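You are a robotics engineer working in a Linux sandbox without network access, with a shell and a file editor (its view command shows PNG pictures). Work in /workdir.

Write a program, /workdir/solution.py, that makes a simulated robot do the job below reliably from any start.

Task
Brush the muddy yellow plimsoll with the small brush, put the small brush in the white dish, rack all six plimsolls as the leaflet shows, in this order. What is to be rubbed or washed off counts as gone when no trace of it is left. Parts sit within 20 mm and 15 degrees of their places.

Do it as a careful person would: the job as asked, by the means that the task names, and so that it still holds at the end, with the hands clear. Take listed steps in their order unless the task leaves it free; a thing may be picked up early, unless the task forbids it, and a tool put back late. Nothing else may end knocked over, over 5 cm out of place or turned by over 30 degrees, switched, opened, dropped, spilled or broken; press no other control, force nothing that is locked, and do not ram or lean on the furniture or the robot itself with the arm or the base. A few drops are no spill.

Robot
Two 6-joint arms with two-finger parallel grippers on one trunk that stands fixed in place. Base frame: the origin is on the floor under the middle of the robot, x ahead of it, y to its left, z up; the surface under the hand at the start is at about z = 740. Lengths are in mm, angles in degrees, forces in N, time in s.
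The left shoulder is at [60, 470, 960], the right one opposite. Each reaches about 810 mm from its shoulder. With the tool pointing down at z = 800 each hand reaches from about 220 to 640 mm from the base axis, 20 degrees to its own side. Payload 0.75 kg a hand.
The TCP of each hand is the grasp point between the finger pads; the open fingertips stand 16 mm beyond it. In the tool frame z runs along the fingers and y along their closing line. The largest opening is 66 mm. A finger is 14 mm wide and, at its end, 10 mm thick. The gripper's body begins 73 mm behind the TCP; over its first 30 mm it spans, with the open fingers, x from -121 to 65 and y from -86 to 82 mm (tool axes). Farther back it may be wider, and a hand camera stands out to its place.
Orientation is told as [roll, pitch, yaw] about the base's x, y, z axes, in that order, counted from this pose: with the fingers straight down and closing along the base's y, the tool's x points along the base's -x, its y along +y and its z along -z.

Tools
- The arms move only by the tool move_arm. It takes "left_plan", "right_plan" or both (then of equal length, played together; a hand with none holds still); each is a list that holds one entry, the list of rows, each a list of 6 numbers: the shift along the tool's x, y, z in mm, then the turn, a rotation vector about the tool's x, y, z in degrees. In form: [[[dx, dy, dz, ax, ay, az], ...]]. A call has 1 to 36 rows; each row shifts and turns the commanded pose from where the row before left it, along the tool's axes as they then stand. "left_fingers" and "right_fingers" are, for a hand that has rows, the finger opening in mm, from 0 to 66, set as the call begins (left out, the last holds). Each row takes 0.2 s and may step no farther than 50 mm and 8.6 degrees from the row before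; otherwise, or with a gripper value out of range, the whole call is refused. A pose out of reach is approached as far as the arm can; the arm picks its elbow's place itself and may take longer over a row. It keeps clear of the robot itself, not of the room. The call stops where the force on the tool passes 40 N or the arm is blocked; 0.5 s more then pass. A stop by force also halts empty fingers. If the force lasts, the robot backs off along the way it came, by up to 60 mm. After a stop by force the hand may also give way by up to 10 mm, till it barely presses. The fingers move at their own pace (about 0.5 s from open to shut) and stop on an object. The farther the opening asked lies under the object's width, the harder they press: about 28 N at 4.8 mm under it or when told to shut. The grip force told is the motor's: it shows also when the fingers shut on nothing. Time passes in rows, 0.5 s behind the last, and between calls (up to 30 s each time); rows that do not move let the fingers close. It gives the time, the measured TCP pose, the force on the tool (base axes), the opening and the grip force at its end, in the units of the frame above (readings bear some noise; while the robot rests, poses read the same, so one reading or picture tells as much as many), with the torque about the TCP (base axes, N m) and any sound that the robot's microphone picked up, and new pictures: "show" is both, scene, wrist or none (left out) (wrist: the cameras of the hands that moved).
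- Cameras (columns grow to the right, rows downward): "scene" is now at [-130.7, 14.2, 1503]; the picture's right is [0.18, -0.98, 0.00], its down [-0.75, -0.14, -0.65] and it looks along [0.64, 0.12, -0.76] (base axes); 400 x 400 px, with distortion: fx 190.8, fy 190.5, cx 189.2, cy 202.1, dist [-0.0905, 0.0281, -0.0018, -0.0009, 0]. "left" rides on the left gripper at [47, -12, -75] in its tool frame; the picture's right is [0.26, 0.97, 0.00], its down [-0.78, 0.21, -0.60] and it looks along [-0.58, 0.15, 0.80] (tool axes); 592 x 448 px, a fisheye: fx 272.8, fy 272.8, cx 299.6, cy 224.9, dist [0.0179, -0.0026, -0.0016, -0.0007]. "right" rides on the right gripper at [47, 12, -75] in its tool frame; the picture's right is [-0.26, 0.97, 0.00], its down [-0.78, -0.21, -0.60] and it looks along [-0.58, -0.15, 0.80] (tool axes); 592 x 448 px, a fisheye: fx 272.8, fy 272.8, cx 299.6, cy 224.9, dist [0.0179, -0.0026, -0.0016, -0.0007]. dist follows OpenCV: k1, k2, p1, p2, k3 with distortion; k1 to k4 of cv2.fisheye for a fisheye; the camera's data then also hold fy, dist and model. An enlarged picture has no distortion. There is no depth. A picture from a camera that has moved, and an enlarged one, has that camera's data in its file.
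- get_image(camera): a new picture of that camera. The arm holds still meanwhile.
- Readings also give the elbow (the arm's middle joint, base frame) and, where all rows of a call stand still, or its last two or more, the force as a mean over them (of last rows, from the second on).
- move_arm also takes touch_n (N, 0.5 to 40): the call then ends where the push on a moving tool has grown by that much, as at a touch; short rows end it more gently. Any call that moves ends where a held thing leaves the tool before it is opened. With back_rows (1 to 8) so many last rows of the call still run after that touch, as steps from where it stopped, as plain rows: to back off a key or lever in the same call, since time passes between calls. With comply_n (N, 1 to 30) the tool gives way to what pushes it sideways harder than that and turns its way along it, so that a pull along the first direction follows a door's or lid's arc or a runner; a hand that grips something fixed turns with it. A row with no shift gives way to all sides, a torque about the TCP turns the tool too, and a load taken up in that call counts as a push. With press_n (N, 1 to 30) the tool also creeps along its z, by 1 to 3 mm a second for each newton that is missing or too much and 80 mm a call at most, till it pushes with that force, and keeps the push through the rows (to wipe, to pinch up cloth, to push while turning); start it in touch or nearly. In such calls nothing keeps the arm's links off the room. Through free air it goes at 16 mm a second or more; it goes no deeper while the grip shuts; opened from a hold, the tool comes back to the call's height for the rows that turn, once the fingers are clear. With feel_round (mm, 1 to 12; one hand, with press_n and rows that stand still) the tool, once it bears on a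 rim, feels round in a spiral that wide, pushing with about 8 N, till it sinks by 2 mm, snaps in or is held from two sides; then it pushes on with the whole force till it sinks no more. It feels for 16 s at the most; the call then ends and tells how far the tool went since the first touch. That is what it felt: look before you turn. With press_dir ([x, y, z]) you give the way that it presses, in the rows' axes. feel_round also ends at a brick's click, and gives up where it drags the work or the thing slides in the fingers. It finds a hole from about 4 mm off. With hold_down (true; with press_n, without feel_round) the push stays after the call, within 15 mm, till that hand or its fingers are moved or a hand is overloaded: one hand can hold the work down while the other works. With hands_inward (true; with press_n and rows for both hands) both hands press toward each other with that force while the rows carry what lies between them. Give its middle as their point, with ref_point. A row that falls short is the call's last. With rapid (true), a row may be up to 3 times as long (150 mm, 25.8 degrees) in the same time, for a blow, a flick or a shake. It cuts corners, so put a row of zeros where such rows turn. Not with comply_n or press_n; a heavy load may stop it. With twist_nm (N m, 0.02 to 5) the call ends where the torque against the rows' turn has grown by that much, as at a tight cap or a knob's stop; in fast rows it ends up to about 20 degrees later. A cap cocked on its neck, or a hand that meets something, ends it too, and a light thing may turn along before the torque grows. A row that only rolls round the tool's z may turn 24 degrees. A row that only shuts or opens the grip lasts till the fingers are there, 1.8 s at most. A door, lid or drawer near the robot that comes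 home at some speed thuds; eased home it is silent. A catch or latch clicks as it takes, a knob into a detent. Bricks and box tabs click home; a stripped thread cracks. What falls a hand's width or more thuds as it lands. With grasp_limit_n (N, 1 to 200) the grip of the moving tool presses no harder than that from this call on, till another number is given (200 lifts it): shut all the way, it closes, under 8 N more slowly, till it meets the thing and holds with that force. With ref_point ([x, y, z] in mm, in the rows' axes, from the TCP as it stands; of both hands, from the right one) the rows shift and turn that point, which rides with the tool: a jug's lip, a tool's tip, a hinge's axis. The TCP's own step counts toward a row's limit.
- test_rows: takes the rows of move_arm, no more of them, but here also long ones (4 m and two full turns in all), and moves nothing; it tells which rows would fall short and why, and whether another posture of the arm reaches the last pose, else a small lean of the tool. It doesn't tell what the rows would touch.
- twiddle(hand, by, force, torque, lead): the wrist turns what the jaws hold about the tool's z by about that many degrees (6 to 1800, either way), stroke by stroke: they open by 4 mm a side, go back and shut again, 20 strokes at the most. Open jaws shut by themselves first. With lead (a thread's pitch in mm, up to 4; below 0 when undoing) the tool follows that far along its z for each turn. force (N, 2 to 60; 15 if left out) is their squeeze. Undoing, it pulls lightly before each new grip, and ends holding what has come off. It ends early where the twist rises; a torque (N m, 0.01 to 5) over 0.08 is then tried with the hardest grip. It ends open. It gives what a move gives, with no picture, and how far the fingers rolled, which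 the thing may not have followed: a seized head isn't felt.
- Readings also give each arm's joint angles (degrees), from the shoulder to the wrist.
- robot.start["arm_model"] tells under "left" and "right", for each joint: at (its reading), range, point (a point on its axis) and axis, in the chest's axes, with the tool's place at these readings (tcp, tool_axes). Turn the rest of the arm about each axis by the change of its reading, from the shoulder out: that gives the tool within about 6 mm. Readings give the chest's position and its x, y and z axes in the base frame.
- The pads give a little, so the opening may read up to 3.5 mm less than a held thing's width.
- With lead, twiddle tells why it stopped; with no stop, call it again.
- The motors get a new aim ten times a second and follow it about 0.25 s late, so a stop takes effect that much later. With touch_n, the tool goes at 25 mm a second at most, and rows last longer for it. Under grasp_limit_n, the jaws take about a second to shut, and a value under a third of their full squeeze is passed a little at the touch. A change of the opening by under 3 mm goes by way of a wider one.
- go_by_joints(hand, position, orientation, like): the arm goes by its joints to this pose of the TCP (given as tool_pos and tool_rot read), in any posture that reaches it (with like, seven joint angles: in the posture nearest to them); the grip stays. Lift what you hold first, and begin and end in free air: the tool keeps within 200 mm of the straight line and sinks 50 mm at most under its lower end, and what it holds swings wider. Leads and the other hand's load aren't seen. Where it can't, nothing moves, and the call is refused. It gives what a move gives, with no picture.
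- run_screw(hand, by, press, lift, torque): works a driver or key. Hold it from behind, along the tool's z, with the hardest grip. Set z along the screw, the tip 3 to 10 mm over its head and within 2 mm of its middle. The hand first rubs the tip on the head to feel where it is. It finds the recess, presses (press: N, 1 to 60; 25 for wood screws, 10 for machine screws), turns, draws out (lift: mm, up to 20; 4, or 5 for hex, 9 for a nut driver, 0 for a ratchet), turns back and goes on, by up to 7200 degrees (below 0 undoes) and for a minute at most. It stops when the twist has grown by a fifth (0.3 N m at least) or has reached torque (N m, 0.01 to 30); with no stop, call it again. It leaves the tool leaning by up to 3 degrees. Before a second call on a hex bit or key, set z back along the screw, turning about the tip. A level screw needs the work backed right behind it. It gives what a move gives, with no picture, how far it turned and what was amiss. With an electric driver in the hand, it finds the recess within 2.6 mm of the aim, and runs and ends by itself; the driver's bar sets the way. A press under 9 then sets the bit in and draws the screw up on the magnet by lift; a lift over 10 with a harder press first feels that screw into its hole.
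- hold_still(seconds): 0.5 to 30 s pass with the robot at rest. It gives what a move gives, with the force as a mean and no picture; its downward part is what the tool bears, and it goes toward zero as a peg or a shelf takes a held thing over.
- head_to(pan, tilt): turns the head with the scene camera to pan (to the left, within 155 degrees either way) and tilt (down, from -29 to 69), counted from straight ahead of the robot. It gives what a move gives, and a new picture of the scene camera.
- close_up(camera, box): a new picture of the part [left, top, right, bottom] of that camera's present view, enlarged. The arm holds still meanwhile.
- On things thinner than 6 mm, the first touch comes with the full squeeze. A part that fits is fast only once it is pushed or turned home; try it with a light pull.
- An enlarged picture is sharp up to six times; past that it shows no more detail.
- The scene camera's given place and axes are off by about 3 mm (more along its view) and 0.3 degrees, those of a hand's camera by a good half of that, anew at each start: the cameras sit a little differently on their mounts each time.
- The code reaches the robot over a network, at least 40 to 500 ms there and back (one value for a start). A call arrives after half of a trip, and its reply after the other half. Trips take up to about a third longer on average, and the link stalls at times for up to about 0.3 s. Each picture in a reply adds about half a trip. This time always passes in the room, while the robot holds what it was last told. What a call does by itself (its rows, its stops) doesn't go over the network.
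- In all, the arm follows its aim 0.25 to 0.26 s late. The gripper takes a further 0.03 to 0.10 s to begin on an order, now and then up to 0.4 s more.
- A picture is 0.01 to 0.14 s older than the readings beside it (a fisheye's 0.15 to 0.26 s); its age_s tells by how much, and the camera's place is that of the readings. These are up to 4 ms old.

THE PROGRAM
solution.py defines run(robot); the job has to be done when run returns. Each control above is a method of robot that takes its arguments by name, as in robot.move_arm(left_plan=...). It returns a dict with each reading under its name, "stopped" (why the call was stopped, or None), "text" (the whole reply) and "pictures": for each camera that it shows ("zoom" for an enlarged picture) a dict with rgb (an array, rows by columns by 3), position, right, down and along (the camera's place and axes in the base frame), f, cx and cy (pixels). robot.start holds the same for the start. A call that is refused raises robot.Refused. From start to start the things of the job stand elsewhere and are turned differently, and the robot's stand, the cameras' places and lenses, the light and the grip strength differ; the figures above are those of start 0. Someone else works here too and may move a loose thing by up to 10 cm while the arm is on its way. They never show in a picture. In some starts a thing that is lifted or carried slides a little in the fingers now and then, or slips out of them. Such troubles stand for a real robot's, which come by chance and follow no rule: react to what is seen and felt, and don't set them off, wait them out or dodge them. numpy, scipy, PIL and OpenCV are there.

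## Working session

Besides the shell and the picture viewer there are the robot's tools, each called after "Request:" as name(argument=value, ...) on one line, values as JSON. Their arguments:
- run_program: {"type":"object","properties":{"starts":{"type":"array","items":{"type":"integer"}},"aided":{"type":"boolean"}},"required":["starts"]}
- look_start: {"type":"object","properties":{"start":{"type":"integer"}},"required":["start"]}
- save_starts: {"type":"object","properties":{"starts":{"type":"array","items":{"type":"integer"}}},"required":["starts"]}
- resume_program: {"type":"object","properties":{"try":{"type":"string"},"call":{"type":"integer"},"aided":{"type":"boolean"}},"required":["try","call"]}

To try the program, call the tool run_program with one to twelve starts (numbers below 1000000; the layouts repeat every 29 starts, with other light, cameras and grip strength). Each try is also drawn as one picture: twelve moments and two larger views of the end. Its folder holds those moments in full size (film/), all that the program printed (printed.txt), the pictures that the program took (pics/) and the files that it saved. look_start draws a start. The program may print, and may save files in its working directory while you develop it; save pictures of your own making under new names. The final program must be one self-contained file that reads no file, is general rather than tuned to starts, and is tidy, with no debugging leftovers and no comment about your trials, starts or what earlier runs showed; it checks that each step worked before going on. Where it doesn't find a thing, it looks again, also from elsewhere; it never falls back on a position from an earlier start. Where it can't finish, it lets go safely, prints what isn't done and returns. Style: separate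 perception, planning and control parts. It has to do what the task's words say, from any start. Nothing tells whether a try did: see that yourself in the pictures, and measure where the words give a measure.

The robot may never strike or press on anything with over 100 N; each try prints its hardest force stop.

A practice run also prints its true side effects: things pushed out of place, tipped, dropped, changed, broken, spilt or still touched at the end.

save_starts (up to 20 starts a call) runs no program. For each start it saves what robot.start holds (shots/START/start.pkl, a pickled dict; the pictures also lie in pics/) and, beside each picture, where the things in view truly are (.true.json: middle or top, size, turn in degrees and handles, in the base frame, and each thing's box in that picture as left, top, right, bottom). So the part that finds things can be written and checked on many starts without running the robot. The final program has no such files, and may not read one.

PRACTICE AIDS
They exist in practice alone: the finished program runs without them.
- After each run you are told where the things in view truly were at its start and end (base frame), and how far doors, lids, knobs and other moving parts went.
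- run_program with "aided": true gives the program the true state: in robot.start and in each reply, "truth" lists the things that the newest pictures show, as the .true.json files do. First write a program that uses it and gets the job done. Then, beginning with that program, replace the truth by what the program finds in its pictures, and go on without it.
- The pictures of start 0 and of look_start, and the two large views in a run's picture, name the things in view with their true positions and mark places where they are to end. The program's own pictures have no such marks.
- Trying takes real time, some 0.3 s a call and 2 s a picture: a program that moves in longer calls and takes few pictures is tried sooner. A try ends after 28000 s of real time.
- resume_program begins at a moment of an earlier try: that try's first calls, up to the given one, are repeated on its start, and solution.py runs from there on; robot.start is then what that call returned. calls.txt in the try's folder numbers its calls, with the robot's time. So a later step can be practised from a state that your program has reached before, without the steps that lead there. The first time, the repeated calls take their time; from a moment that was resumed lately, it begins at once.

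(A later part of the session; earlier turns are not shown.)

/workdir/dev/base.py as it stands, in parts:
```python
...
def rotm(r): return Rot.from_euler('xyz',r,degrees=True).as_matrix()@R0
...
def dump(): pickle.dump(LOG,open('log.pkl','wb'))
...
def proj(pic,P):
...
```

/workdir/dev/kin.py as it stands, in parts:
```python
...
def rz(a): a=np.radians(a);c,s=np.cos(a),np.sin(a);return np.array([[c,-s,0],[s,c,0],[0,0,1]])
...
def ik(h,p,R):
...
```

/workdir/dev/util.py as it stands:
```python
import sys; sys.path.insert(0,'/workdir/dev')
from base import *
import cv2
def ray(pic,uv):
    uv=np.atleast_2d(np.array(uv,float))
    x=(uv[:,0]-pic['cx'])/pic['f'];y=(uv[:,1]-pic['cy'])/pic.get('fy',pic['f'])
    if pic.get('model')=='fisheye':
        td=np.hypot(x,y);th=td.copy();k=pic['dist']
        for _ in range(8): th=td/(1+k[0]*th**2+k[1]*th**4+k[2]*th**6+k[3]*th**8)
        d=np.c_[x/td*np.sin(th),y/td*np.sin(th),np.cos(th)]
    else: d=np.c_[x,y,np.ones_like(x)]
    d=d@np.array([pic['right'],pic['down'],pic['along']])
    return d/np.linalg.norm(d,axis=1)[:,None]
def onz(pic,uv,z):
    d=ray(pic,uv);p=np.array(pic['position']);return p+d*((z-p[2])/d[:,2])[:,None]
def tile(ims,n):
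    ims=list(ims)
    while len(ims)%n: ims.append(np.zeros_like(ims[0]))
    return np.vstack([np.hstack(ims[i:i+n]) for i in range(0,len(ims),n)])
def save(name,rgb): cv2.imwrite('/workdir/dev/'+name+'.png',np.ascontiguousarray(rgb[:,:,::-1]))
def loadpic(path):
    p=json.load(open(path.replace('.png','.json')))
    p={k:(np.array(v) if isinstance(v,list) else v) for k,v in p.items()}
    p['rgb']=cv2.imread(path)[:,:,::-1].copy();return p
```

View /workdir/dev/m.png

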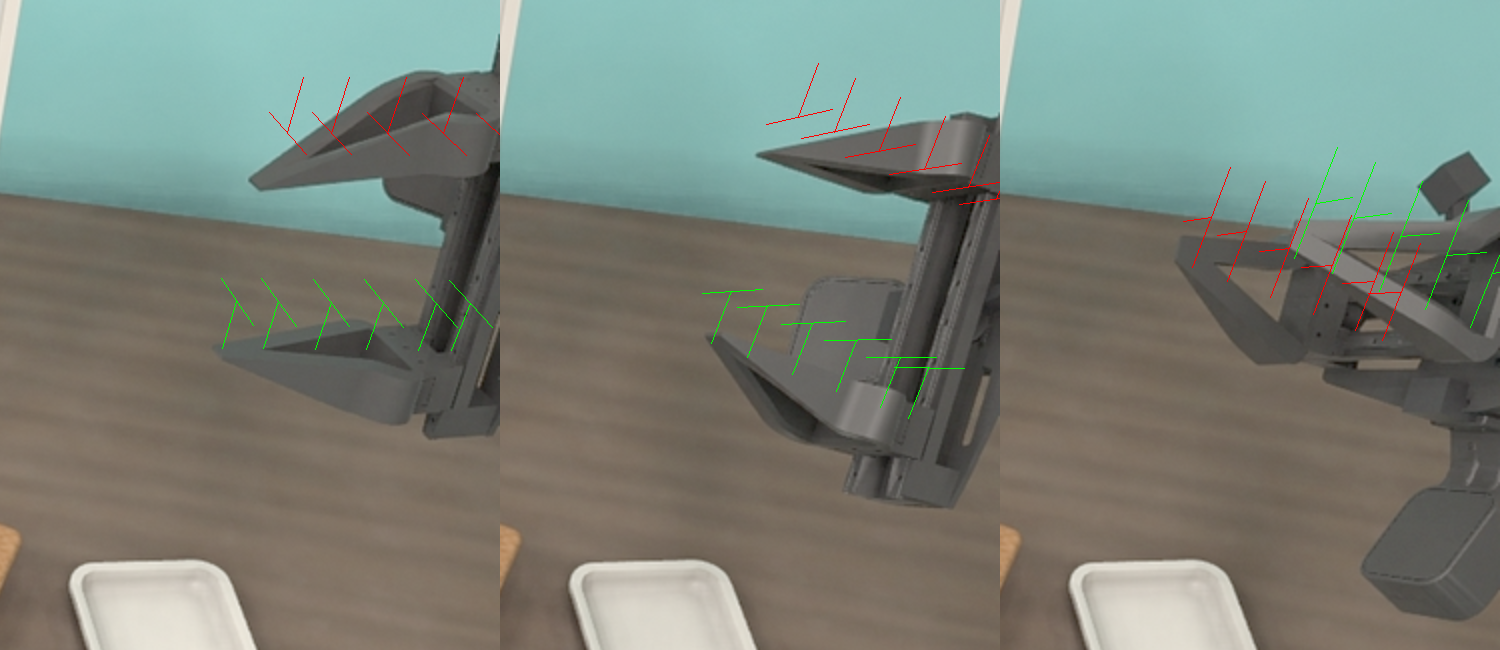

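```bash
cd /workdir; cat > dev/ba.py <<'E'
import sys; sys.path.insert(0,'/workdir/dev')
from util import *; from kin import *
from scipy.interpolate import PchipInterpolator as Pc
np.set_printoptions(precision=1,suppress=True,linewidth=170)
XS=np.array([-74,-72,-66,-56,-42,-26,-12,2,18,34,46,53.])
# x, y right, y left, sole z, top z, lean, a, b   (left shoe)
S0=np.array([XS,[1,-5,-11,-15,-17,-17,-17,-20,-24,-26,-25,-23],[4,9,15,19,21,23,24,25,25,22,18,14],[10]*12,[38,43,45,43,42,45,44,39,33,29,27,25],[0]*12,[.6,.6,.6,.6,.6,.7,.9,.9,.9,.9,.9,.9],[.5,.5,.5,.5,.5,.7,.9,.9,.9,.9,.9,.9]],float).T
def surf(S,u,t,side):
    v=Pc(np.arange(len(S)),S,axis=0)(u);x,yr,yl,z0,h,lean,a,b=np.moveaxis(v,-1,0)
    c,s=np.cos(t),np.abs(np.sin(t))+1e-9
    f=s**b
    return np.stack([x,side*((yr+yl)/2+(yl-yr)/2*np.sign(c)*np.abs(c)**a+lean*f),z0+(h-z0)*f],-1)
U,T=np.meshgrid(np.linspace(0,11,34),np.pi*(1-np.cos(np.linspace(0,np.pi,25)))/2*.5+np.linspace(0,np.pi,25)*.5,indexing='ij')
def shoe_grid(S,side):
    V=surf(S,U,T,side);du=np.gradient(V,axis=0);dt=np.gradient(V,axis=1)
    N=np.cross(dt,du)*side;N/=np.linalg.norm(N,axis=-1,keepdims=True)+1e-9
    if N[20,12,2]<0:N=-N
    return V,N,du,dt
def shoe_edges(G,eye):
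    V,N,du,dt=G;d=eye-V;d/=np.linalg.norm(d,axis=-1,keepdims=True);f=(N*d).sum(-1)
    A=np.concatenate([U[...,None],T[...,None],V,N],-1);out=[]
    for a,b,fa,fb in((A[:-1],A[1:],f[:-1],f[1:]),(A[:,:-1],A[:,1:],f[:,:-1],f[:,1:])):
        k=fa*fb<0;w=(fa[k]/(fa[k]-fb[k]))[:,None];m=a[k]*(1-w)+b[k]*w
        out.append(np.c_[m,np.cross(m[:,5:8],eye-m[:,2:5])])
    for idx,o,tg in((np.s_[:,0],-dt,du),(np.s_[:,-1],dt,du),(np.s_[-1,:],du,dt)):
        k=f[idx]>.1;out.append(np.c_[A[idx][k][:,:5],o[idx][k],tg[idx][k]])
    m=np.vstack(out);return m[:,:2],m[:,2:5],m[:,5:8],m[:,8:11]
# rack: strip x, strip z0,z1, pitch, half length, bar x *4, bar z, radius
K0=np.array([-76,35,55,162,71,-56,-18,18,56,60,5.])
def rack_edges(K,eye):
    E=[]
    sx,z0,z1,pit,hl=K[:5]
    for c,k in(('red',1),('yellow',0),('blue',-1)):
        ys=k*pit+np.linspace(-.9,.9,10)*hl;zs=z0+(z1-z0)*np.array([.25,.42,.58,.75])
        P=[(sx,y,z) for z in(z0,z1) for y in ys]+[(sx,k*pit+s*hl,z) for s in(-1,1) for z in zs]
        O=[(0,0,-1)]*10+[(0,0,1)]*10+[(0,-1,0)]*4+[(0,1,0)]*4;Tg=[(0,1,0)]*20+[(0,0,1)]*8
        E.append((c,np.array(P),np.array(O,float),np.array(Tg,float)))
    P=np.array([(x,y,K[9]) for x in K[5:9] for y in np.linspace(-225,225,13)]);n=np.cross(eye-P,[0,1,0]);n/=np.linalg.norm(n,axis=1)[:,None]
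    E.append(('steel',np.vstack([P+n*K[10],P-n*K[10]]),np.vstack([n,-n]),np.tile([0.,1,0],(104,1))))
    return E
def feats(rgb):
    r,g,b=np.moveaxis(cv2.GaussianBlur(rgb.astype(np.float32),(0,0),.7),-1,0);v=np.maximum(np.maximum(r,g),b)+25
    return dict(red=np.clip((r-np.maximum(g,b))/v-.22,0,.36)/.36,yellow=np.clip((np.minimum(r,g)-b)/v-.15,0,.45)/.45,blue=np.clip((b-np.maximum(r,g))/v,0,.33)/.33,
      steel=np.clip((g-r)/v+.13,0,.15)/.15*np.clip(g/110,0,1))
def moved(pic,d):
    R=Rot.from_rotvec(d[3:],degrees=True).as_matrix();q=dict(pic);q['position']=pic['position']+d[:3]
    for k in('right','down','along'):q[k]=R@pic[k]
    return q
def unit(v): return v/(np.linalg.norm(v,axis=-1,keepdims=True)+1e-9)
def match(pic,F,bad,P,O,Tg,rad):
    uv=proj(pic,P);t=unit(proj(pic,P+unit(Tg)*.5)-uv);o=proj(pic,P+unit(O)*.5)-uv
    n=np.c_[-t[:,1],t[:,0]];n*=np.sign((n*o).sum(1))[:,None]
    s=np.arange(-rad-3,rad+4);X=(uv[:,None]+n[:,None]*s[:,None]).astype(np.float32)
    pr=cv2.remap(F,X[...,0],X[...,1],cv2.INTER_LINEAR);bd=cv2.remap(bad,X[...,0],X[...,1],cv2.INTER_NEAREST,borderValue=1)
    st=(pr[:,1:-5]*.5+pr[:,2:-4]-pr[:,4:-2]-pr[:,5:-1]*.5)/1.5
    st[(bd[:,1:-5]|bd[:,5:-1])>0]=0
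    i=np.argmax(st*(1-.4*(s[3:-3]/rad)**2),1);i=np.clip(i,1,st.shape[1]-2);k=np.arange(len(P))
    a,b,c=st[k,i-1],st[k,i],st[k,i+1];off=s[3:-3][i]+np.clip(.5*(a-c)/np.minimum(a-2*b+c,-1e-6),-1,1)
    front=unit(P-pic['position'])@pic['along']>.35
    return (b>.25)&front&(bd[:,rad+3]==0),uv+n*off[:,None],n
def frame(x,y,yaw): return np.array([x,y,740.]),rz(yaw)
def observe(v,S,K,G,rad):
    pic=moved(v['pic'],v['cam']['d']);obs=[]
    for n,t in v['T'].items():
        if not n.endswith('plimsoll'): continue
        side=-1 if n.startswith('right') else 1;p,R=frame(*t['centre'][:2],t['yaw'])
        ut,P,O,Tg=shoe_edges(G[side],R.T@(pic['position']-p))
        ok,tg,nn=match(pic,v['F'][n.split()[1]],v['bad'],P@R.T+p,O@R.T,Tg@R.T,rad)
        if ok.sum()>10: obs.append(dict(kind='shoe',ut=ut[ok],side=side,p=p,R=R,tg=tg[ok],n=nn[ok],P=(P@R.T+p)[ok]))
    p,R=frame(*v['rack']);eye=R.T@(pic['position']-p)
    for j,(c,P,O,Tg) in enumerate(rack_edges(K,eye)):
        if j<3 and unit(eye-P.mean(0))[0]>-.15: continue
        ok,tg,nn=match(pic,v['F'][c],v['bad'],P@R.T+p,O@R.T,Tg@R.T,rad)
        if ok.sum()>3: obs.append(dict(kind='rack',j=j,ok=ok,eye=eye,tg=tg[ok],n=nn[ok],P=(P@R.T+p)[ok]))
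    return obs
def res(v,obs,d,S=None,K=None,rack=None):
    pic=moved(v['pic'],d);Ps=[]
    for o in obs:
        P=o['P']
        if o['kind']=='shoe' and S is not None: P=surf(S,o['ut'][:,0],o['ut'][:,1],o['side'])@o['R'].T+o['p']
        if o['kind']=='rack' and K is not None:
            p,R=frame(*rack);P=rack_edges(K,o['eye'])[o['j']][1][o['ok']]@R.T+p
        Ps.append(P)
    return ((proj(pic,np.vstack(Ps))-np.vstack([o['tg'] for o in obs]))*np.vstack([o['n'] for o in obs])).sum(1)
def fitcam(v,S,K,G,rads):
    for rad in rads:
        obs=observe(v,S,K,G,rad)
        if not obs: return
        for it in range(3):
            d=v['cam']['d'];r=res(v,obs,d);J=np.array([(res(v,obs,d+e*.01)-r)/.01 for e in np.eye(6)]).T
            w=1/(1+(r/(rad/4))**2)/(rad/2)**2;Pi=np.diag([1/15**2]*3+[1/5**2]*3)
            v['cam']['d']=d-np.linalg.solve(J.T@(J*w[:,None])+Pi,J.T@(w*r)+Pi@d)
    v['q']=(int((abs(r)<1.2).sum()),len(r))
def coarse(v,S,G):
    pic=v['pic'];pts=[]
    for n,t in v['T'].items():
        if n.endswith('plimsoll'):
            p,R=frame(*t['centre'][:2],t['yaw']);pts.append((n.split()[1],G[-1 if n[0]=='r' else 1][0][::3,::4].reshape(-1,3)@R.T+p))
    best=-1
    for a in np.arange(-10,10.1,2):
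      for b in np.arange(-10,10.1,2):
        d=np.r_[0,0,0,a*pic['right']+b*pic['down']];q=moved(pic,d);s=0
        for c,P in pts:
            uv=proj(q,P).astype(np.float32);s+=cv2.remap(v['F'][c],uv[:,:1],uv[:,1:],cv2.INTER_LINEAR).sum()
        if s>best:best=s;v['cam']['d']=d
def draw(v,S,K,G):
    pic=moved(v['pic'],v['cam']['d']);im=cv2.resize(pic['rgb'],None,fx=2,fy=2)
    for o in observe(v,S,K,G,4):
        for uv in proj(pic,o['P']): cv2.circle(im,tuple(np.round(uv*2+.5).astype(int)),1,(0,255,0),-1)
    return im
def load(runs):
    V=[];racks={}
    for s,path,r in runs:
        racks[s]=np.array(r,float);cam={'d':np.zeros(6)}
        for t,o in pickle.load(open(path,'rb')):
            if t=='scene': T={x['name']:x for x in o['truth']}
            if t not in('z6','view'): continue
            T=dict(T,**{x['name']:x for x in o['truth']})
            if t=='z6': pic=o['pictures']['zoom'];v=dict(pic=pic,cam=cam,bad=np.zeros((400,400),np.uint8),h='scene')
            else:
                h=o['cmd'][0];pic=o['pictures'][h];v=dict(pic=pic,cam={'d':np.zeros(6)},bad=np.load(f'/workdir/dev/mask_{h}.npy'),h=h,o={k:x for k,x in o.items() if k!='pictures'})
            v.update(T=T,F=feats(pic['rgb']),rack=racks[s],s=s);V.append(v)
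    return V,racks
E
python3 - <<'E'
import sys; sys.path.insert(0,'/workdir/dev')
from ba import *
for s in (1,8,3):
    L=pickle.load(open(f'runs/007_start{s}/log.pkl','rb'))
    pic=[o for t,o in L if t=='z2'][0]['pictures']['zoom'];F=feats(pic['rgb'])
    for c in('red','yellow','blue'):
        n,lab,st,cen=cv2.connectedComponentsWithStats((F[c]>.4).astype(np.uint8))
        for i in range(1,n):
            if st[i,2]>2*st[i,3] and st[i,4]>60: print(s,c,onz(pic,cen[i],785))
E
```

```text
1 red [[453.9 363.  785. ]]
1 yellow [[453.7 200.  785. ]]
1 blue [[453.6  33.7 785. ]]
8 red [[505.5 218.8 785. ]]
8 yellow [[505.8  53.8 785. ]]
8 blue [[ 508.1 -109.2  785. ]]
3 red [[405.8 417.1 785. ]]
3 yellow [[406.8 251.6 785. ]]
3 blue [[408.2  84.8 785. ]]
```

```bash
cd /workdir; cat > dev/ba_run.py <<'E'
import sys,time; sys.path.insert(0,'/workdir/dev')
from ba import *
V,racks=load([(s,f'runs/007_start{s}/log.pkl',r) for s,r in((1,(528,198,0)),(8,(581,54,0.4)),(3,(482,251,0.4)))])
S,K=S0.copy(),K0.copy()
for it in range(9):
    t0=time.time();G={s:shoe_grid(S,s) for s in(1,-1)}
    for v in V:
        if v['h']=='scene': continue
        if it==0 or (it==3 and v['q'][0]<.6*v['q'][1]): coarse(v,S,G);fitcam(v,S,K,G,(16,12,8,6))
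        else: fitcam(v,S,K,G,(6,4))
    use=[v for v in V if v['h']=='scene' or (v['q'][0]>(.3 if it<3 else .55)*v['q'][1] and v['q'][1]>150)]
    cams=[];[cams.append(v['cam']) for v in use if not any(c is v['cam'] for c in cams)]
    keys=list(racks);nS=S.size;nK=len(K);n0=nS+nK+9;n=n0+6*len(cams);H=np.zeros((n,n));g=np.zeros(n);tot=[]
    for v in use:
        obs=observe(v,S,K,G,(8 if it<2 else 4))
        if not obs: continue
        d=v['cam']['d'];r=res(v,obs,d,S,K,v['rack']);J=[];idx=[]
        sh=[o for o in obs if o['kind']=='shoe'];ns=sum(len(o['P']) for o in sh)
        if sh:
          for i in range(nS):
            S2=S.copy();S2.flat[i]+=.01;J.append(np.r_[(res(v,sh,d,S2)-r[:ns])/.01,np.zeros(len(r)-ns)]);idx.append(i)
        for i in range(nK): J.append((res(v,obs,d,None,K+np.eye(nK)[i]*.01,v['rack'])-r)/.01);idx.append(nS+i)
        for i in range(3): J.append((res(v,obs,d,None,K,v['rack']+np.eye(3)[i]*.01)-r)/.01);idx.append(nS+nK+3*keys.index(v['s'])+i)
        ci=[c is v['cam'] for c in cams].index(True)
        for i in range(6): J.append((res(v,obs,d+np.eye(6)[i]*.01)-r)/.01);idx.append(n0+6*ci+i)
        J=np.array(J).T;w=1/(1+(r/(2 if it<3 else 1))**2);H[np.ix_(idx,idx)]+=J.T@(J*w[:,None]);g[idx]+=J.T@(w*r);tot+=list(r)
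    sig=np.tile([1,3,3,1,3,2,.15,.15],(12,1));sig[:,0]=.01;sig[0,0]=sig[-1,0]=2;sig[1,0]=1;sig=sig.ravel()
    H[:nS,:nS]+=np.diag(8/sig**2);g[:nS]+=(S-S0).ravel()*2/sig**2
    D=np.diff(np.eye(12),1,axis=0)
    for c,sg in((3,.2),(5,.4),(6,.03),(7,.03)):
        ii=np.arange(12)*8+c;H[np.ix_(ii,ii)]+=D.T@D/sg**2;g[ii]+=D.T@D@S[:,c]/sg**2
    H[nS:n0,nS:n0]+=np.eye(n0-nS)*.3;H[nS,nS]+=1e6
    for i,c in enumerate(cams):
        Pi=np.array([1/15**2]*3+[1/5**2]*3) if not any(v['cam'] is c and v['h']=='scene' for v in use) else np.array([1/1**2]*3+[1/.1**2]*3)
        ii=n0+6*i+np.arange(6);H[ii,ii]+=Pi;g[ii]+=Pi*c['d']
    x=-np.linalg.solve(H,g);S+=x[:nS].reshape(S.shape);K+=x[nS:nS+nK];S[:,6:]=np.clip(S[:,6:],.25,1.6)
    for i,k in enumerate(keys): racks[k]+=x[nS+nK+3*i:nS+nK+3*i+3]
    for i,c in enumerate(cams): c['d']=c['d']+x[n0+6*i:n0+6*i+6]
    print(it,len(use),len(tot),np.median(np.abs(tot)),round(time.time()-t0),K,flush=True)
np.set_printoptions(precision=2)
print(S);print(racks);print([v['cam']['d'] for v in V if v['h']=='scene'][::4])
G={s:shoe_grid(S,s) for s in(1,-1)}
save('m',tile([draw(v,S,K,G)[:640,200:984] for v in V if v['h']!='scene'][3::24],2))
for v in V: v.pop('F');v.pop('bad');v['pic']={k:x for k,x in v['pic'].items() if k!='rgb'}
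pickle.dump((V,S,K,racks),open('dev/ba.pkl','wb'))
E
OMP_NUM_THREADS=1 python3 dev/ba_run.py
```

```text
Traceback (most recent call last):
  File "/workdir/dev/ba_run.py", line 11, in <module>
    use=[v for v in V if v['h']=='scene' or (v['q'][0]>(.3 if it<3 else .55)*v['q'][1] and v['q'][1]>150)]
                                             ~^^^^^
KeyError: 'q'
```

View /workdir/dev/m.png

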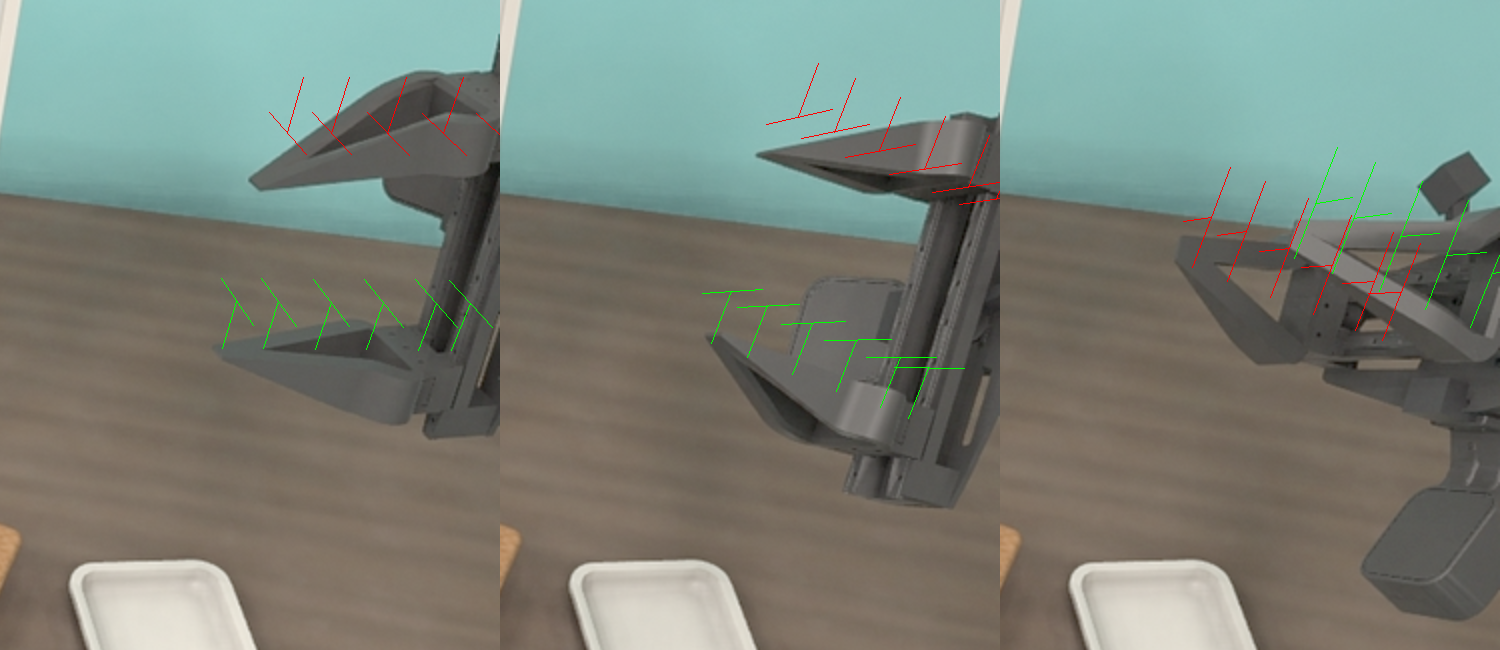

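```bash
cd /workdir; sed -i "s/        if not obs: return$/        if not obs: v['q']=(0,1); return/" dev/ba.py; OMP_NUM_THREADS=1 python3 dev/ba_run.py
```

```text
0 94 34225 1.1327016990967989 66 [-76.   30.   51.9 163.6  72.5 -53.8 -15.8  21.6  57.6  54.8   5. ]
1 94 35018 0.4765054237082043 47 [-76.   28.2  50.5 164.5  73.  -52.8 -14.8  23.2  58.7  52.4   5. ]
2 93 34129 0.3526517824386633 43 [-76.   27.6  49.9 164.8  73.3 -52.4 -14.3  23.9  59.4  51.2   5. ]
3 93 34419 0.3330942190258277 42 [-76.   27.6  49.9 164.9  73.3 -52.4 -14.3  24.   59.4  51.2   5. ]
4 94 34649 0.32340073407613235 42 [-76.   27.6  49.9 164.9  73.3 -52.4 -14.3  24.   59.4  51.3   5. ]
5 94 34638 0.32060026882344905 44 [-76.   27.7  49.9 164.9  73.3 -52.4 -14.3  24.   59.4  51.3   5. ]
6 94 34630 0.3178155341239991 43 [-76.   27.7  49.9 164.9  73.3 -52.4 -14.2  24.   59.4  51.3   5. ]
7 94 34619 0.31597944316172166 44 [-76.   27.7  49.9 164.9  73.3 -52.4 -14.2  24.   59.4  51.3   5. ]
8 94 34639 0.31623995193805554 42 [-76.   27.7  49.9 164.9  73.3 -52.4 -14.2  24.   59.4  51.3   5. ]
[[-73.57  -1.69   4.22   8.42  35.65  -0.53   0.51   0.81]
 [-71.61  -9.34  10.96   8.42  38.42  -0.3    0.47   0.83]
 [-66.   -15.43  16.67   7.96  38.12   0.01   0.41   0.84]
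 [-56.   -18.98  20.23   6.99  35.92  -0.11   0.41   0.81]
 [-42.   -18.64  20.81   6.23  34.24  -0.73   0.45   0.74]
 [-26.   -16.43  21.1    5.76  38.8   -2.01   0.56   0.74]
 [-12.   -15.43  21.8    5.76  36.29  -1.52   0.61   0.69]
 [  2.   -18.32  23.97   6.06  27.62  -0.4    0.67   0.55]
 [ 18.   -23.22  25.81   5.61  26.74  -0.55   0.72   0.6 ]
 [ 34.   -25.39  24.78   5.2   25.3   -0.18   0.77   0.69]
 [ 46.   -26.1   22.91   5.31  23.11  -0.22   0.8    0.74]
 [ 55.64 -24.65  18.69   5.39  19.38   0.14   0.82   0.75]]
{1: array([530.08, 200.07,   0.12]), 8: array([579.83,  50.15,   0.07]), 3: array([479.92, 250.1 ,   0.06])}
[array([-1.98, -1.87, -1.73,  0.04, -0.  ,  0.22]), array([-0.61,  2.23,  2.82, -0.14,  0.4 , -0.43]), array([ 6.02,  2.13, -6.29,  0.06,  0.49, -0.27])]
```

View /workdir/dev/m.png

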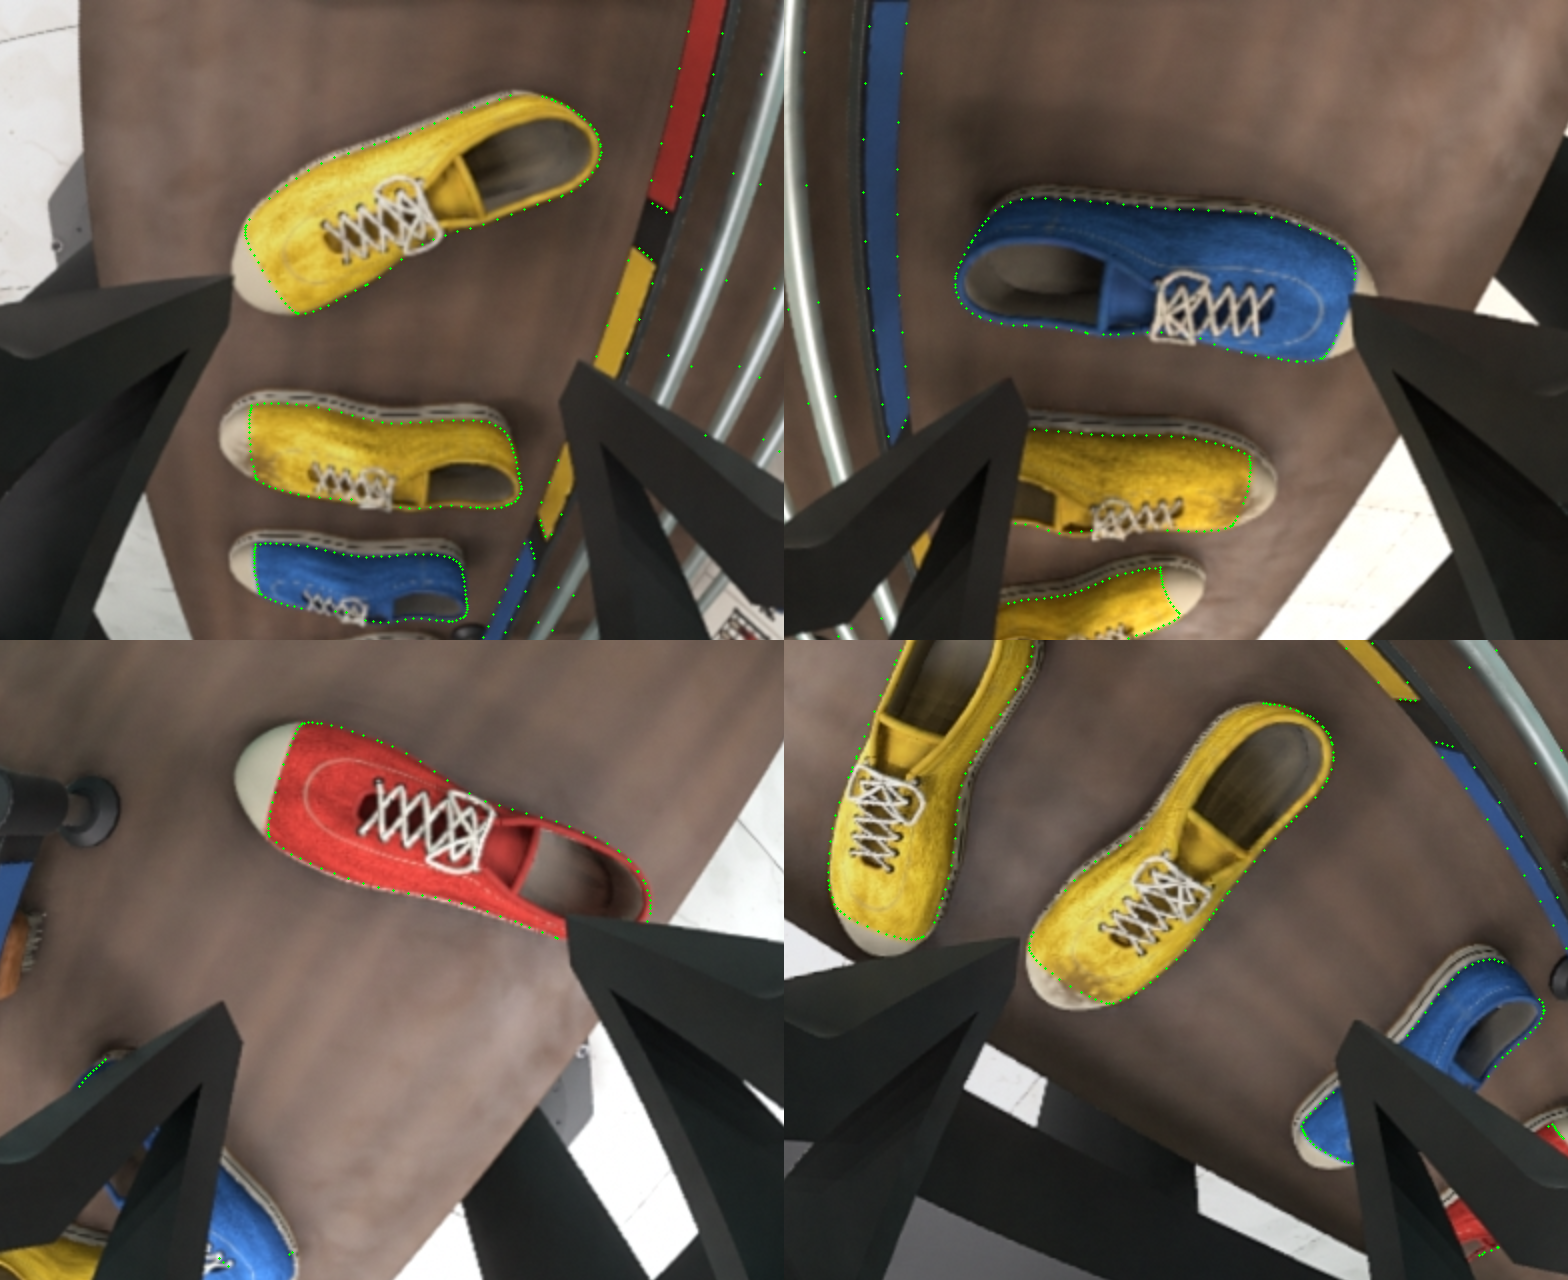

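```bash
cd /workdir; python3 - <<'E'
import sys; sys.path.insert(0,'/workdir/dev')
from ba import *
V,S,K,racks=pickle.load(open('dev/ba.pkl','rb'))
for v in V:
    if v['h']=='scene' or v['s']==8: continue
    h=v['h'];o=v['o'];d=v['cam']['d'];p=np.array(o[h+'_tool_pos']);R=rotm(o[h+'_tool_rot'])
    Rd=Rot.from_rotvec(d[3:],degrees=True).as_matrix();c=v['pic']['position']
    pt=c+d[:3]+Rd@(p-c);q=np.delete(o[h+'_joint angles'],2);qt=ik(h,pt,Rd@R)
    print(v['s'],h[0],v['q'],q.round(),'dp',pt-p,'dr',d[3:],'dq',None if qt is None else qt-ik(h,p,R))
E
```

```text
1 l (187, 202) [ -39.   -5.  141.   46.   40. -106.] dp [ 0.2 -0.8 -6.8] dr [ 0.2 -0.3 -0.3] dq [ 0.1  1.1  0.7  1.9 -1.4 -2.6]
1 l (364, 394) [ 15.   3. 125.  -0.  50. -11.] dp [ 2.  -1.4 -8.2] dr [ 0.1  0.  -0.4] dq [ 0.2  1.4  0.1 -0.1 -1.5 -0.1]
1 l (523, 572) [ 66.  32.  82. -27.  78.  58.] dp [ 1.5 -1.3 -6.6] dr [-0.  -0.1 -0.4] dq [-0.1  0.7  0.1 -0.2 -0.9  0.1]
1 l (441, 474) [ 33.   6. 117.   1.  53. -66.] dp [-0.8 -3.1 -8.9] dr [-0.3  0.1 -0.3] dq [ 0.3  1.1  0.6  0.4 -1.7 -0.2]
1 l (331, 368) [ 66.  12. 118. -41.  42.   9.] dp [-0.5 -2.7 -7.3] dr [-0.3  0.  -0.4] dq [ 0.1  1.1  0.2 -1.  -1.3  1.2]
1 l (446, 483) [ 33.   6. 116.  -2.  55. -73.] dp [-1.1 -3.2 -9.1] dr [-0.3  0.2 -0.3] dq [ 0.4  1.1  0.6  0.4 -1.7 -0.1]
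1 l (327, 359) [ 39.  34.  81.  -8.  88. -80.] dp [-1.8 -2.8 -9.7] dr [-0.3  0.5 -0.2] dq [ 0.2  1.   0.2  0.6 -1.1 -0.1]
1 l (559, 582) [ 53.  57.  28.   1. 104.  47.] dp [ 1.8 -0.1 -8.3] dr [-0.1  0.1 -0.4] dq [-0.2  0.3  1.1  0.1 -1.3 -0.6]
1 l (244, 263) [ 30.  35.  86. -16.  93.  70.] dp [ 1.7  1.4 -8.2] dr [ 0.2  0.3 -0.4] dq [-0.1  1.2 -0.2 -0.3 -0.7 -0.3]
1 l (240, 263) [ 49.  33.  72.   7.  72. -84.] dp [-1.6 -2.9 -7.5] dr [-0.1  0.6 -0.4] dq [ 0.1  0.9 -0.   0.6 -0.5 -0.5]
1 l (115, 128) [ -6.  30.  90. -10.  86. -41.] dp [ 1.4 -2.1 -9.8] dr [ 0.3  0.3 -0.4] dq [ 0.5  1.2  0.1 -0.3 -1.   0.4]
1 l (299, 310) [ 34.  10. 114.  -3.  56. 136.] dp [-0.8  1.8 -8.3] dr [ 0.4  0.4 -0.3] dq [-0.1  0.9  0.6 -0.2 -0.9 -0.2]
1 l (145, 147) [ 64.  29.  90. -19.  28. -66.] dp [-4.  -1.8 -7.8] dr [-0.6 -0.3 -0.2] dq [ 0.5  0.5  1.1 -1.8 -2.   2.1]
1 l (330, 345) [ 40.   3. 127.  -9.  39. -87.] dp [-2.5 -3.  -8.6] dr [-0.1  0.3 -0.4] dq [ 0.5  1.2  0.5  0.2 -1.5  0.2]
1 l (427, 451) [  54.   23.   94.  -21.   82. -136.] dp [-3.5 -0.4 -8.3] dr [ 0.2  0.6 -0.3] dq [ 0.3  0.7  0.7  0.3 -0.8  0.2]
1 l (384, 408) [52. 54. 42.  4. 95. 84.] dp [ 1.3  1.5 -7.6] dr [-0.   0.1 -0.3] dq [-0.2  0.2  1.  -0.  -1.2 -0.6]
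1 r (322, 332) [ 64.  56.  33. -19. 109.  -4.] dp [ 6.6 -8.4 -3. ] dr [-4.8 -2.1 -1.4] dq [ 0.1  4.  -5.6 -4.3  5.1 -0.5]
1 r (349, 449) [ 38.  51.  44.  -5.  84. -66.] dp [  1.7  -4.5 -11.6] dr [-5.   0.5 -0.3] dq [ 0.8  4.5 -6.1 -3.6  5.3  0.7]
1 r (231, 243) [ 57.  35.  88. -53.  55. -23.] dp [14.9 -4.4 -1.1] dr [-3.7 -2.4 -0. ] dq [-0.6  2.4 -2.5 -3.4  2.5 -0.6]
1 r (569, 643) [ 44.  34.  77.  13.  70. -57.] dp [  5.3 -10.4 -11.2] dr [-5.2  1.   1.9] dq [-0.   3.2 -3.6 -3.6  4.8  0.2]
1 r (516, 571) [ 50.  50.  51.  31.  64. -28.] dp [  1.   -8.3 -19.3] dr [-5.1  0.4  2.4] dq [ 0.1  3.8 -5.1 -3.8  5.6  1.2]
1 r (91, 95) [37. 50. 39. -0. 90. 10.] dp [  1.5  -8.3 -11.7] dr [-4.9  0.2 -0.3] dq [ 0.5  2.9 -3.2 -3.7  3.4  0.7]
1 r (540, 578) [48. 58. 39. 33. 73. 45.] dp [  0.8  -8.  -19.4] dr [-5.6  0.1  2.2] dq [ 0.4  5.7 -9.2 -4.4  7.5  2.8]
1 r (324, 344) [ 50.  29.  81.   2.  68. -96.] dp [  9.1 -10.8  -9.8] dr [-5.3  0.5  1.2] dq [-0.4  3.1 -3.3 -3.2  4.6 -0.6]
1 r (446, 458) [ 62.  11. 116. -30.  33. -76.] dp [14.1 -8.5 -9.3] dr [-4.6 -1.4  0.7] dq [-1.1  2.4 -1.6 -2.6  2.6 -1.5]
1 r (217, 217) [41. 32. 75. 15. 77.  4.] dp [  4.5  -9.  -10.9] dr [-5.6  0.9  1.7] dq [ 0.3  3.4 -4.  -4.   5.   0.8]
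1 r (261, 291) [ 78.  61.  32. -34.  93. 117.] dp [ 9.6 -7.7 -3. ] dr [-3.9 -2.8 -2. ] dq [-0.2  5.2 -8.1 -3.7  6.1 -2. ]
1 r (422, 463) [ 56.  48.  52.  10.  73. -64.] dp [  7.  -11.6 -13.7] dr [-5.2 -0.2  1.1] dq [-0.2  3.4 -4.3 -3.3  5.2 -0.1]
1 r (402, 448) [  53.   40.   75.   42.   39. -110.] dp [ -2.8  -4.1 -20.1] dr [-3.9  1.   3.9] dq [-0.3  3.2 -3.5 -3.4  5.1  0.2]
1 r (488, 526) [ 51.  46.  53.   0.  92. -21.] dp [  7.6 -10.   -6.5] dr [-5.6 -0.4  0.4] dq [ 0.1  3.6 -4.9 -3.9  5.3  0.1]
1 r (283, 291) [  72.   31.   86.  -33.   70. -101.] dp [16.1 -7.3 -1.8] dr [-3.8 -2.9 -0.2] dq [-0.7  2.  -1.4 -3.7  2.5 -0.1]
1 r (16, 16) [39. 58. 30. -4. 91. 86.] dp [  4.3 -10.4   2.8] dr [-2.8 -1.1 -0.4] dq [-0.1  0.1 -0.6 -2.9  1.4  0.1]
3 l (187, 207) [ 44.  28.  88.  -3.  96. 156.] dp [-3.3 -2.8 -9. ] dr [-3.2  1.9  2.3] dq [-1.3  0.2  1.3  3.6 -2.3 -0.7]
3 l (342, 358) [ 67.  51.  42.   1.  78. 100.] dp [-1.9  0.  -2.8] dr [-2.2  3.1  0.7] dq [-1.1 -1.2  3.   3.9 -2.6 -0.7]
3 l (274, 301) [  57.   34.   90.  -15.   94. -134.] dp [ -4.1   1.  -10. ] dr [-2.7  2.5  2.5] dq [-1.5  0.   1.2  3.5 -2.3 -0.6]
3 l (361, 390) [ 40.   1. 127.  -2.  54. -74.] dp [-1.9  1.6 -7.5] dr [-3.1  1.4  2.5] dq [-2.3  0.1  1.7  4.1 -2.6 -2.3]
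3 l (418, 445) [ 72.  20. 109. -30.  66.  35.] dp [ -7.4   6.7 -11.3] dr [-1.3  2.6  2.5] dq [-0.8 -0.1  1.8  3.  -2.1  0.7]
3 l (538, 576) [  5.  -6. 135.   1.  54. -76.] dp [ 0.1  0.7 -7.2] dr [-3.1 -0.4  2.7] dq [-2.6  0.7  1.1  4.  -2.3 -2.6]
3 l (296, 369) [  18.   19.  113.   40.   65. -146.] dp [ 6.7  2.1 -4.3] dr [-3.4 -0.2  3.3] dq [-2.2  0.8  1.4  4.6 -1.6 -3.6]
3 l (228, 242) [ 65.  26.  90.  -9.  55. -12.] dp [-2.7  6.  -6.2] dr [-2.5  2.4  1.6] dq [-1.3 -1.2  3.3  3.7 -3.5 -1.1]
3 l (121, 132) [  52.   36.   85.   50.   44. -153.] dp [9.7 5.  1.1] dr [-2.8  1.1  3.1] dq [-1.6 -0.6  2.5  6.1 -2.  -4.2]
3 l (427, 440) [50. 22. 90. -3. 78. 70.] dp [-4.6 -1.4 -7. ] dr [-2.7  2.3  1.8] dq [-1.1 -0.2  1.6  3.7 -2.  -0.8]
3 l (331, 405) [ -13.   23.  101.   12.   89. -142.] dp [ 3.5  0.8 -8.6] dr [-3.5 -1.5  2.8] dq [-2.1  1.   0.7  3.5 -1.9 -2.1]
3 l (259, 282) [  48.   12.  110.    1.   56. -109.] dp [-0.8  1.2 -6. ] dr [-2.9  1.6  2.1] dq [-1.7 -0.2  1.7  3.9 -2.5 -1.8]
3 l (347, 378) [ 15.   8. 133.  56.  51. 111.] dp [10.   3.3 -2.1] dr [-2.5 -0.4  3.6] dq [-2.1  1.1  0.7  4.9 -0.7 -3.7]
3 l (483, 495) [ 40.  -3. 129.   0.  51.  19.] dp [-3.8  0.1 -6.3] dr [-2.8  1.3  2.4] dq [-1.5 -0.2  1.8  3.9 -2.4 -1.6]
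3 l (98, 115) [25. 49. 55. 36. 78. 31.] dp [-1.3  4.1  2.2] dr [-4.1 -0.5  1.7] dq [-1.3 -2.7  6.2  4.5 -4.1 -4.1]
3 l (256, 262) [-23.  -1. 128.  -5.  55. -72.] dp [-0.2  0.9 -8.4] dr [-2.4 -1.9  2.6] dq [-2.2  0.7  1.   3.6 -2.5 -1.6]
3 r (488, 579) [ 58.  23. 102.  23.  27. -55.] dp [ 1.2 -1.3 -2.9] dr [ 1.   0.2 -1.4] dq [-0.2 -0.   1.1  1.8 -1.9 -0.6]
3 r (440, 507) [ 62.  16. 106. -11.  51. -51.] dp [-0.7  0.8 -3.5] dr [ 1.3  0.3 -0.9] dq [-0.2 -0.1  0.9  0.7 -1.8  0.6]
3 r (168, 172) [46. 46. 59. 14. 98. 16.] dp [ 2.2 -1.  -7.1] dr [ 0.6 -0.4 -1.4] dq [-0.5 -0.1  1.5  0.4 -2.2  0.3]
3 r (178, 179) [ 52.  18. 102.   6.  56.  77.] dp [ 0.1 -1.9 -3.8] dr [ 0.7 -0.2 -1.3] dq [-0.3 -0.3  1.3  0.4 -1.7  0.6]
3 r (345, 380) [ 67.  18. 102. -10.  33.  12.] dp [-1.6 -0.3 -2.3] dr [ 1.4  0.5 -1.1] dq [ 0.  -0.3  1.2  0.1 -1.9  1.6]
3 r (467, 522) [  65.   40.   58.   -2.   76. -120.] dp [-1.5  2.1 -4.4] dr [ 1.   0.1 -1.2] dq [ 0.1 -0.2  1.2  0.4 -1.8  1.2]
3 r (541, 635) [ 37.   8. 122.  39.  42. -91.] dp [ 2.  -3.3 -5. ] dr [ 0.4 -0.  -1.5] dq [-0.6  0.2  1.1  1.5 -1.5 -0.9]
3 r (507, 564) [  61.   34.   69.    6.   69. -114.] dp [-0.4  1.8 -4.2] dr [ 0.9  0.4 -1.2] dq [-0.1 -0.   0.9  0.7 -1.7  0.8]
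3 r (314, 355) [ 80.   4. 131. -56.  40. 102.] dp [-6.3 -2.  -4. ] dr [ 1.3  0.8 -0.5] dq [ 0.7 -0.3  1.3 -0.6 -1.   2.9]
3 r (188, 207) [ 65.  58.  33.  -3.  95. 137.] dp [-2.8  2.5 -4.9] dr [ 0.1 -0.8 -1.2] dq [ 0.5 -0.1  1.1 -0.5 -1.4  1.9]
3 r (196, 202) [  84.   32.   89.  -45.   56. -146.] dp [-6.2  2.2 -6.1] dr [ 0.7  0.6 -0.7] dq [ 0.6  0.7 -0.2  0.3 -0.3  1.7]
3 r (324, 361) [ 49.  17.  99.  11.  62. -11.] dp [ 1.3 -1.2 -4.5] dr [ 0.7 -0.4 -1.4] dq [-0.3 -0.2  1.4  0.4 -2.1  0.6]
3 r (138, 148) [ 72.  29.  88. -25.  74. 116.] dp [-4.2  0.8 -5.3] dr [ 0.8 -0.8 -0.6] dq [ 0.7 -0.   1.2 -0.5 -1.4  2.3]
3 r (357, 417) [ 62.  50.  46.   3.  84. -88.] dp [ 0.1  2.8 -4.7] dr [ 1.   0.2 -1.2] dq [-0.1  0.   0.8  0.6 -1.7  1. ]
3 r (364, 388) [ 76.  40.  76. -32.  30. 146.] dp [-4.6 -1.  -4.7] dr [ 1.2  0.6 -0.6] dq [ 0.4 -0.2  1.7 -2.  -1.8  3.7]
3 r (231, 242) [64. 47. 50.  1. 82. 98.] dp [-1.7  1.1 -4.7] dr [ 0.4 -0.7 -1.4] dq [ 0.4 -0.5  1.8 -0.5 -2.   1.8]
```

```bash
cd /workdir; python3 - <<'E'
import sys; sys.path.insert(0,'/workdir/dev')
from ba import *
def samp(pic,P):
    uv=proj(pic,P).astype(np.float32);k=(uv>2).all(1)&(uv[:,0]<pic['rgb'].shape[1]-2)&(uv[:,1]<pic['rgb'].shape[0]-2)
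    if not k.any(): return np.zeros(3)
    return np.median(cv2.remap(pic['rgb'],uv[k,:1],uv[k,1:],cv2.INTER_LINEAR)[:,0],0)
for s in range(0,29,2):
    d=pickle.load(open(f'shots/{s}/start.pkl','rb'));T={t['name']:t for t in json.load(open(f'shots/{s}/pics/000_scene.true.json'))['things']}
    y0=T['muddy yellow plimsoll']['centre'][1]
    P=np.array([(x,y0+y,740) for x in range(300,440,10) for y in range(-350,350,10)])
    out=[samp(d['pictures'][c],P) for c in('scene','left','right')]
    for n,off in(('left red plimsoll',(35,0,2)),('right yellow plimsoll',(35,0,2)),('left blue plimsoll',(35,0,2)),('small brush',(0,0,16)),('white dish',(0,0,0))):
        out.append(samp(d['pictures']['scene'],[np.array(T[n]['centre'])+rz(T[n]['yaw'])@off]) if n in T else np.zeros(3))
    print(s,*[x.astype(int) for x in out])
E
```

```text
0 [92 68 53] [97 70 53] [106  83  65] [157  54  44] [229 178  46] [ 47  80 127] [118  76  44] [217 203 181]
2 [85 67 56] [94 74 62] [102  84  70] [163 101  95] [198 163  50] [ 50  89 142] [141  96  58] [206 205 197]
4 [76 59 47] [99 74 61] [125  96  80] [150  92  83] [186 150  42] [ 37  68 113] [111  74  46] [0 0 0]
6 [75 53 42] [65 52 44] [99 81 70] [123  53  46] [186 139  36] [ 36  61 101] [82 52 31] [178 164 153]
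8 [89 68 58] [111  88  78] [113  94  82] [146  92  85] [204 163  50] [ 65 103 161] [155 144 136] [169 166 158]
10 [81 59 46] [114  86  70] [102  79  60] [144  91  81] [197 152  43] [ 53  84 128] [42 30 20] [185 172 156]
12 [85 67 59] [121  95  84] [108  86  72] [145  58  53] [199 161  52] [ 48  85 150] [129  87  57] [184 183 181]
14 [78 59 47] [114  85  67] [101  79  64] [124  43  35] [201 159  48] [ 41  71 116] [91 76 67] [28 28 27]
16 [77 60 48] [106  80  64] [142 113  94] [128  47  38] [189 152  45] [ 37  67 111] [100  69  42] [171 169 156]
18 [90 70 55] [101  81  67] [119  96  78] [151  63  52] [223 179  50] [ 46  84 135] [138  91  53] [203 199 181]
20 [89 64 48] [98 78 63] [121  87  64] [150 104  89] [207 157  42] [ 51  81 122] [89 61 39] [187 175 154]
22 [84 64 52] [98 78 63] [128  98  76] [137  40  33] [209 166  50] [ 41  74 124] [119  80  48] [194 187 174]
24 [83 64 52] [99 76 63] [85 66 52] [130  55  48] [191 154  42] [ 37  71 119] [115  79  49] [74 74 68]
26 [81 63 50] [95 72 59] [124  93  73] [155 116 105] [202 163  49] [ 58  97 150] [127  85  51] [191 187 174]
28 [85 63 51] [120  89  69] [114  91  70] [153  65  57] [204 158  43] [ 43  75 122] [121  79  48] [182 175 162]
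```

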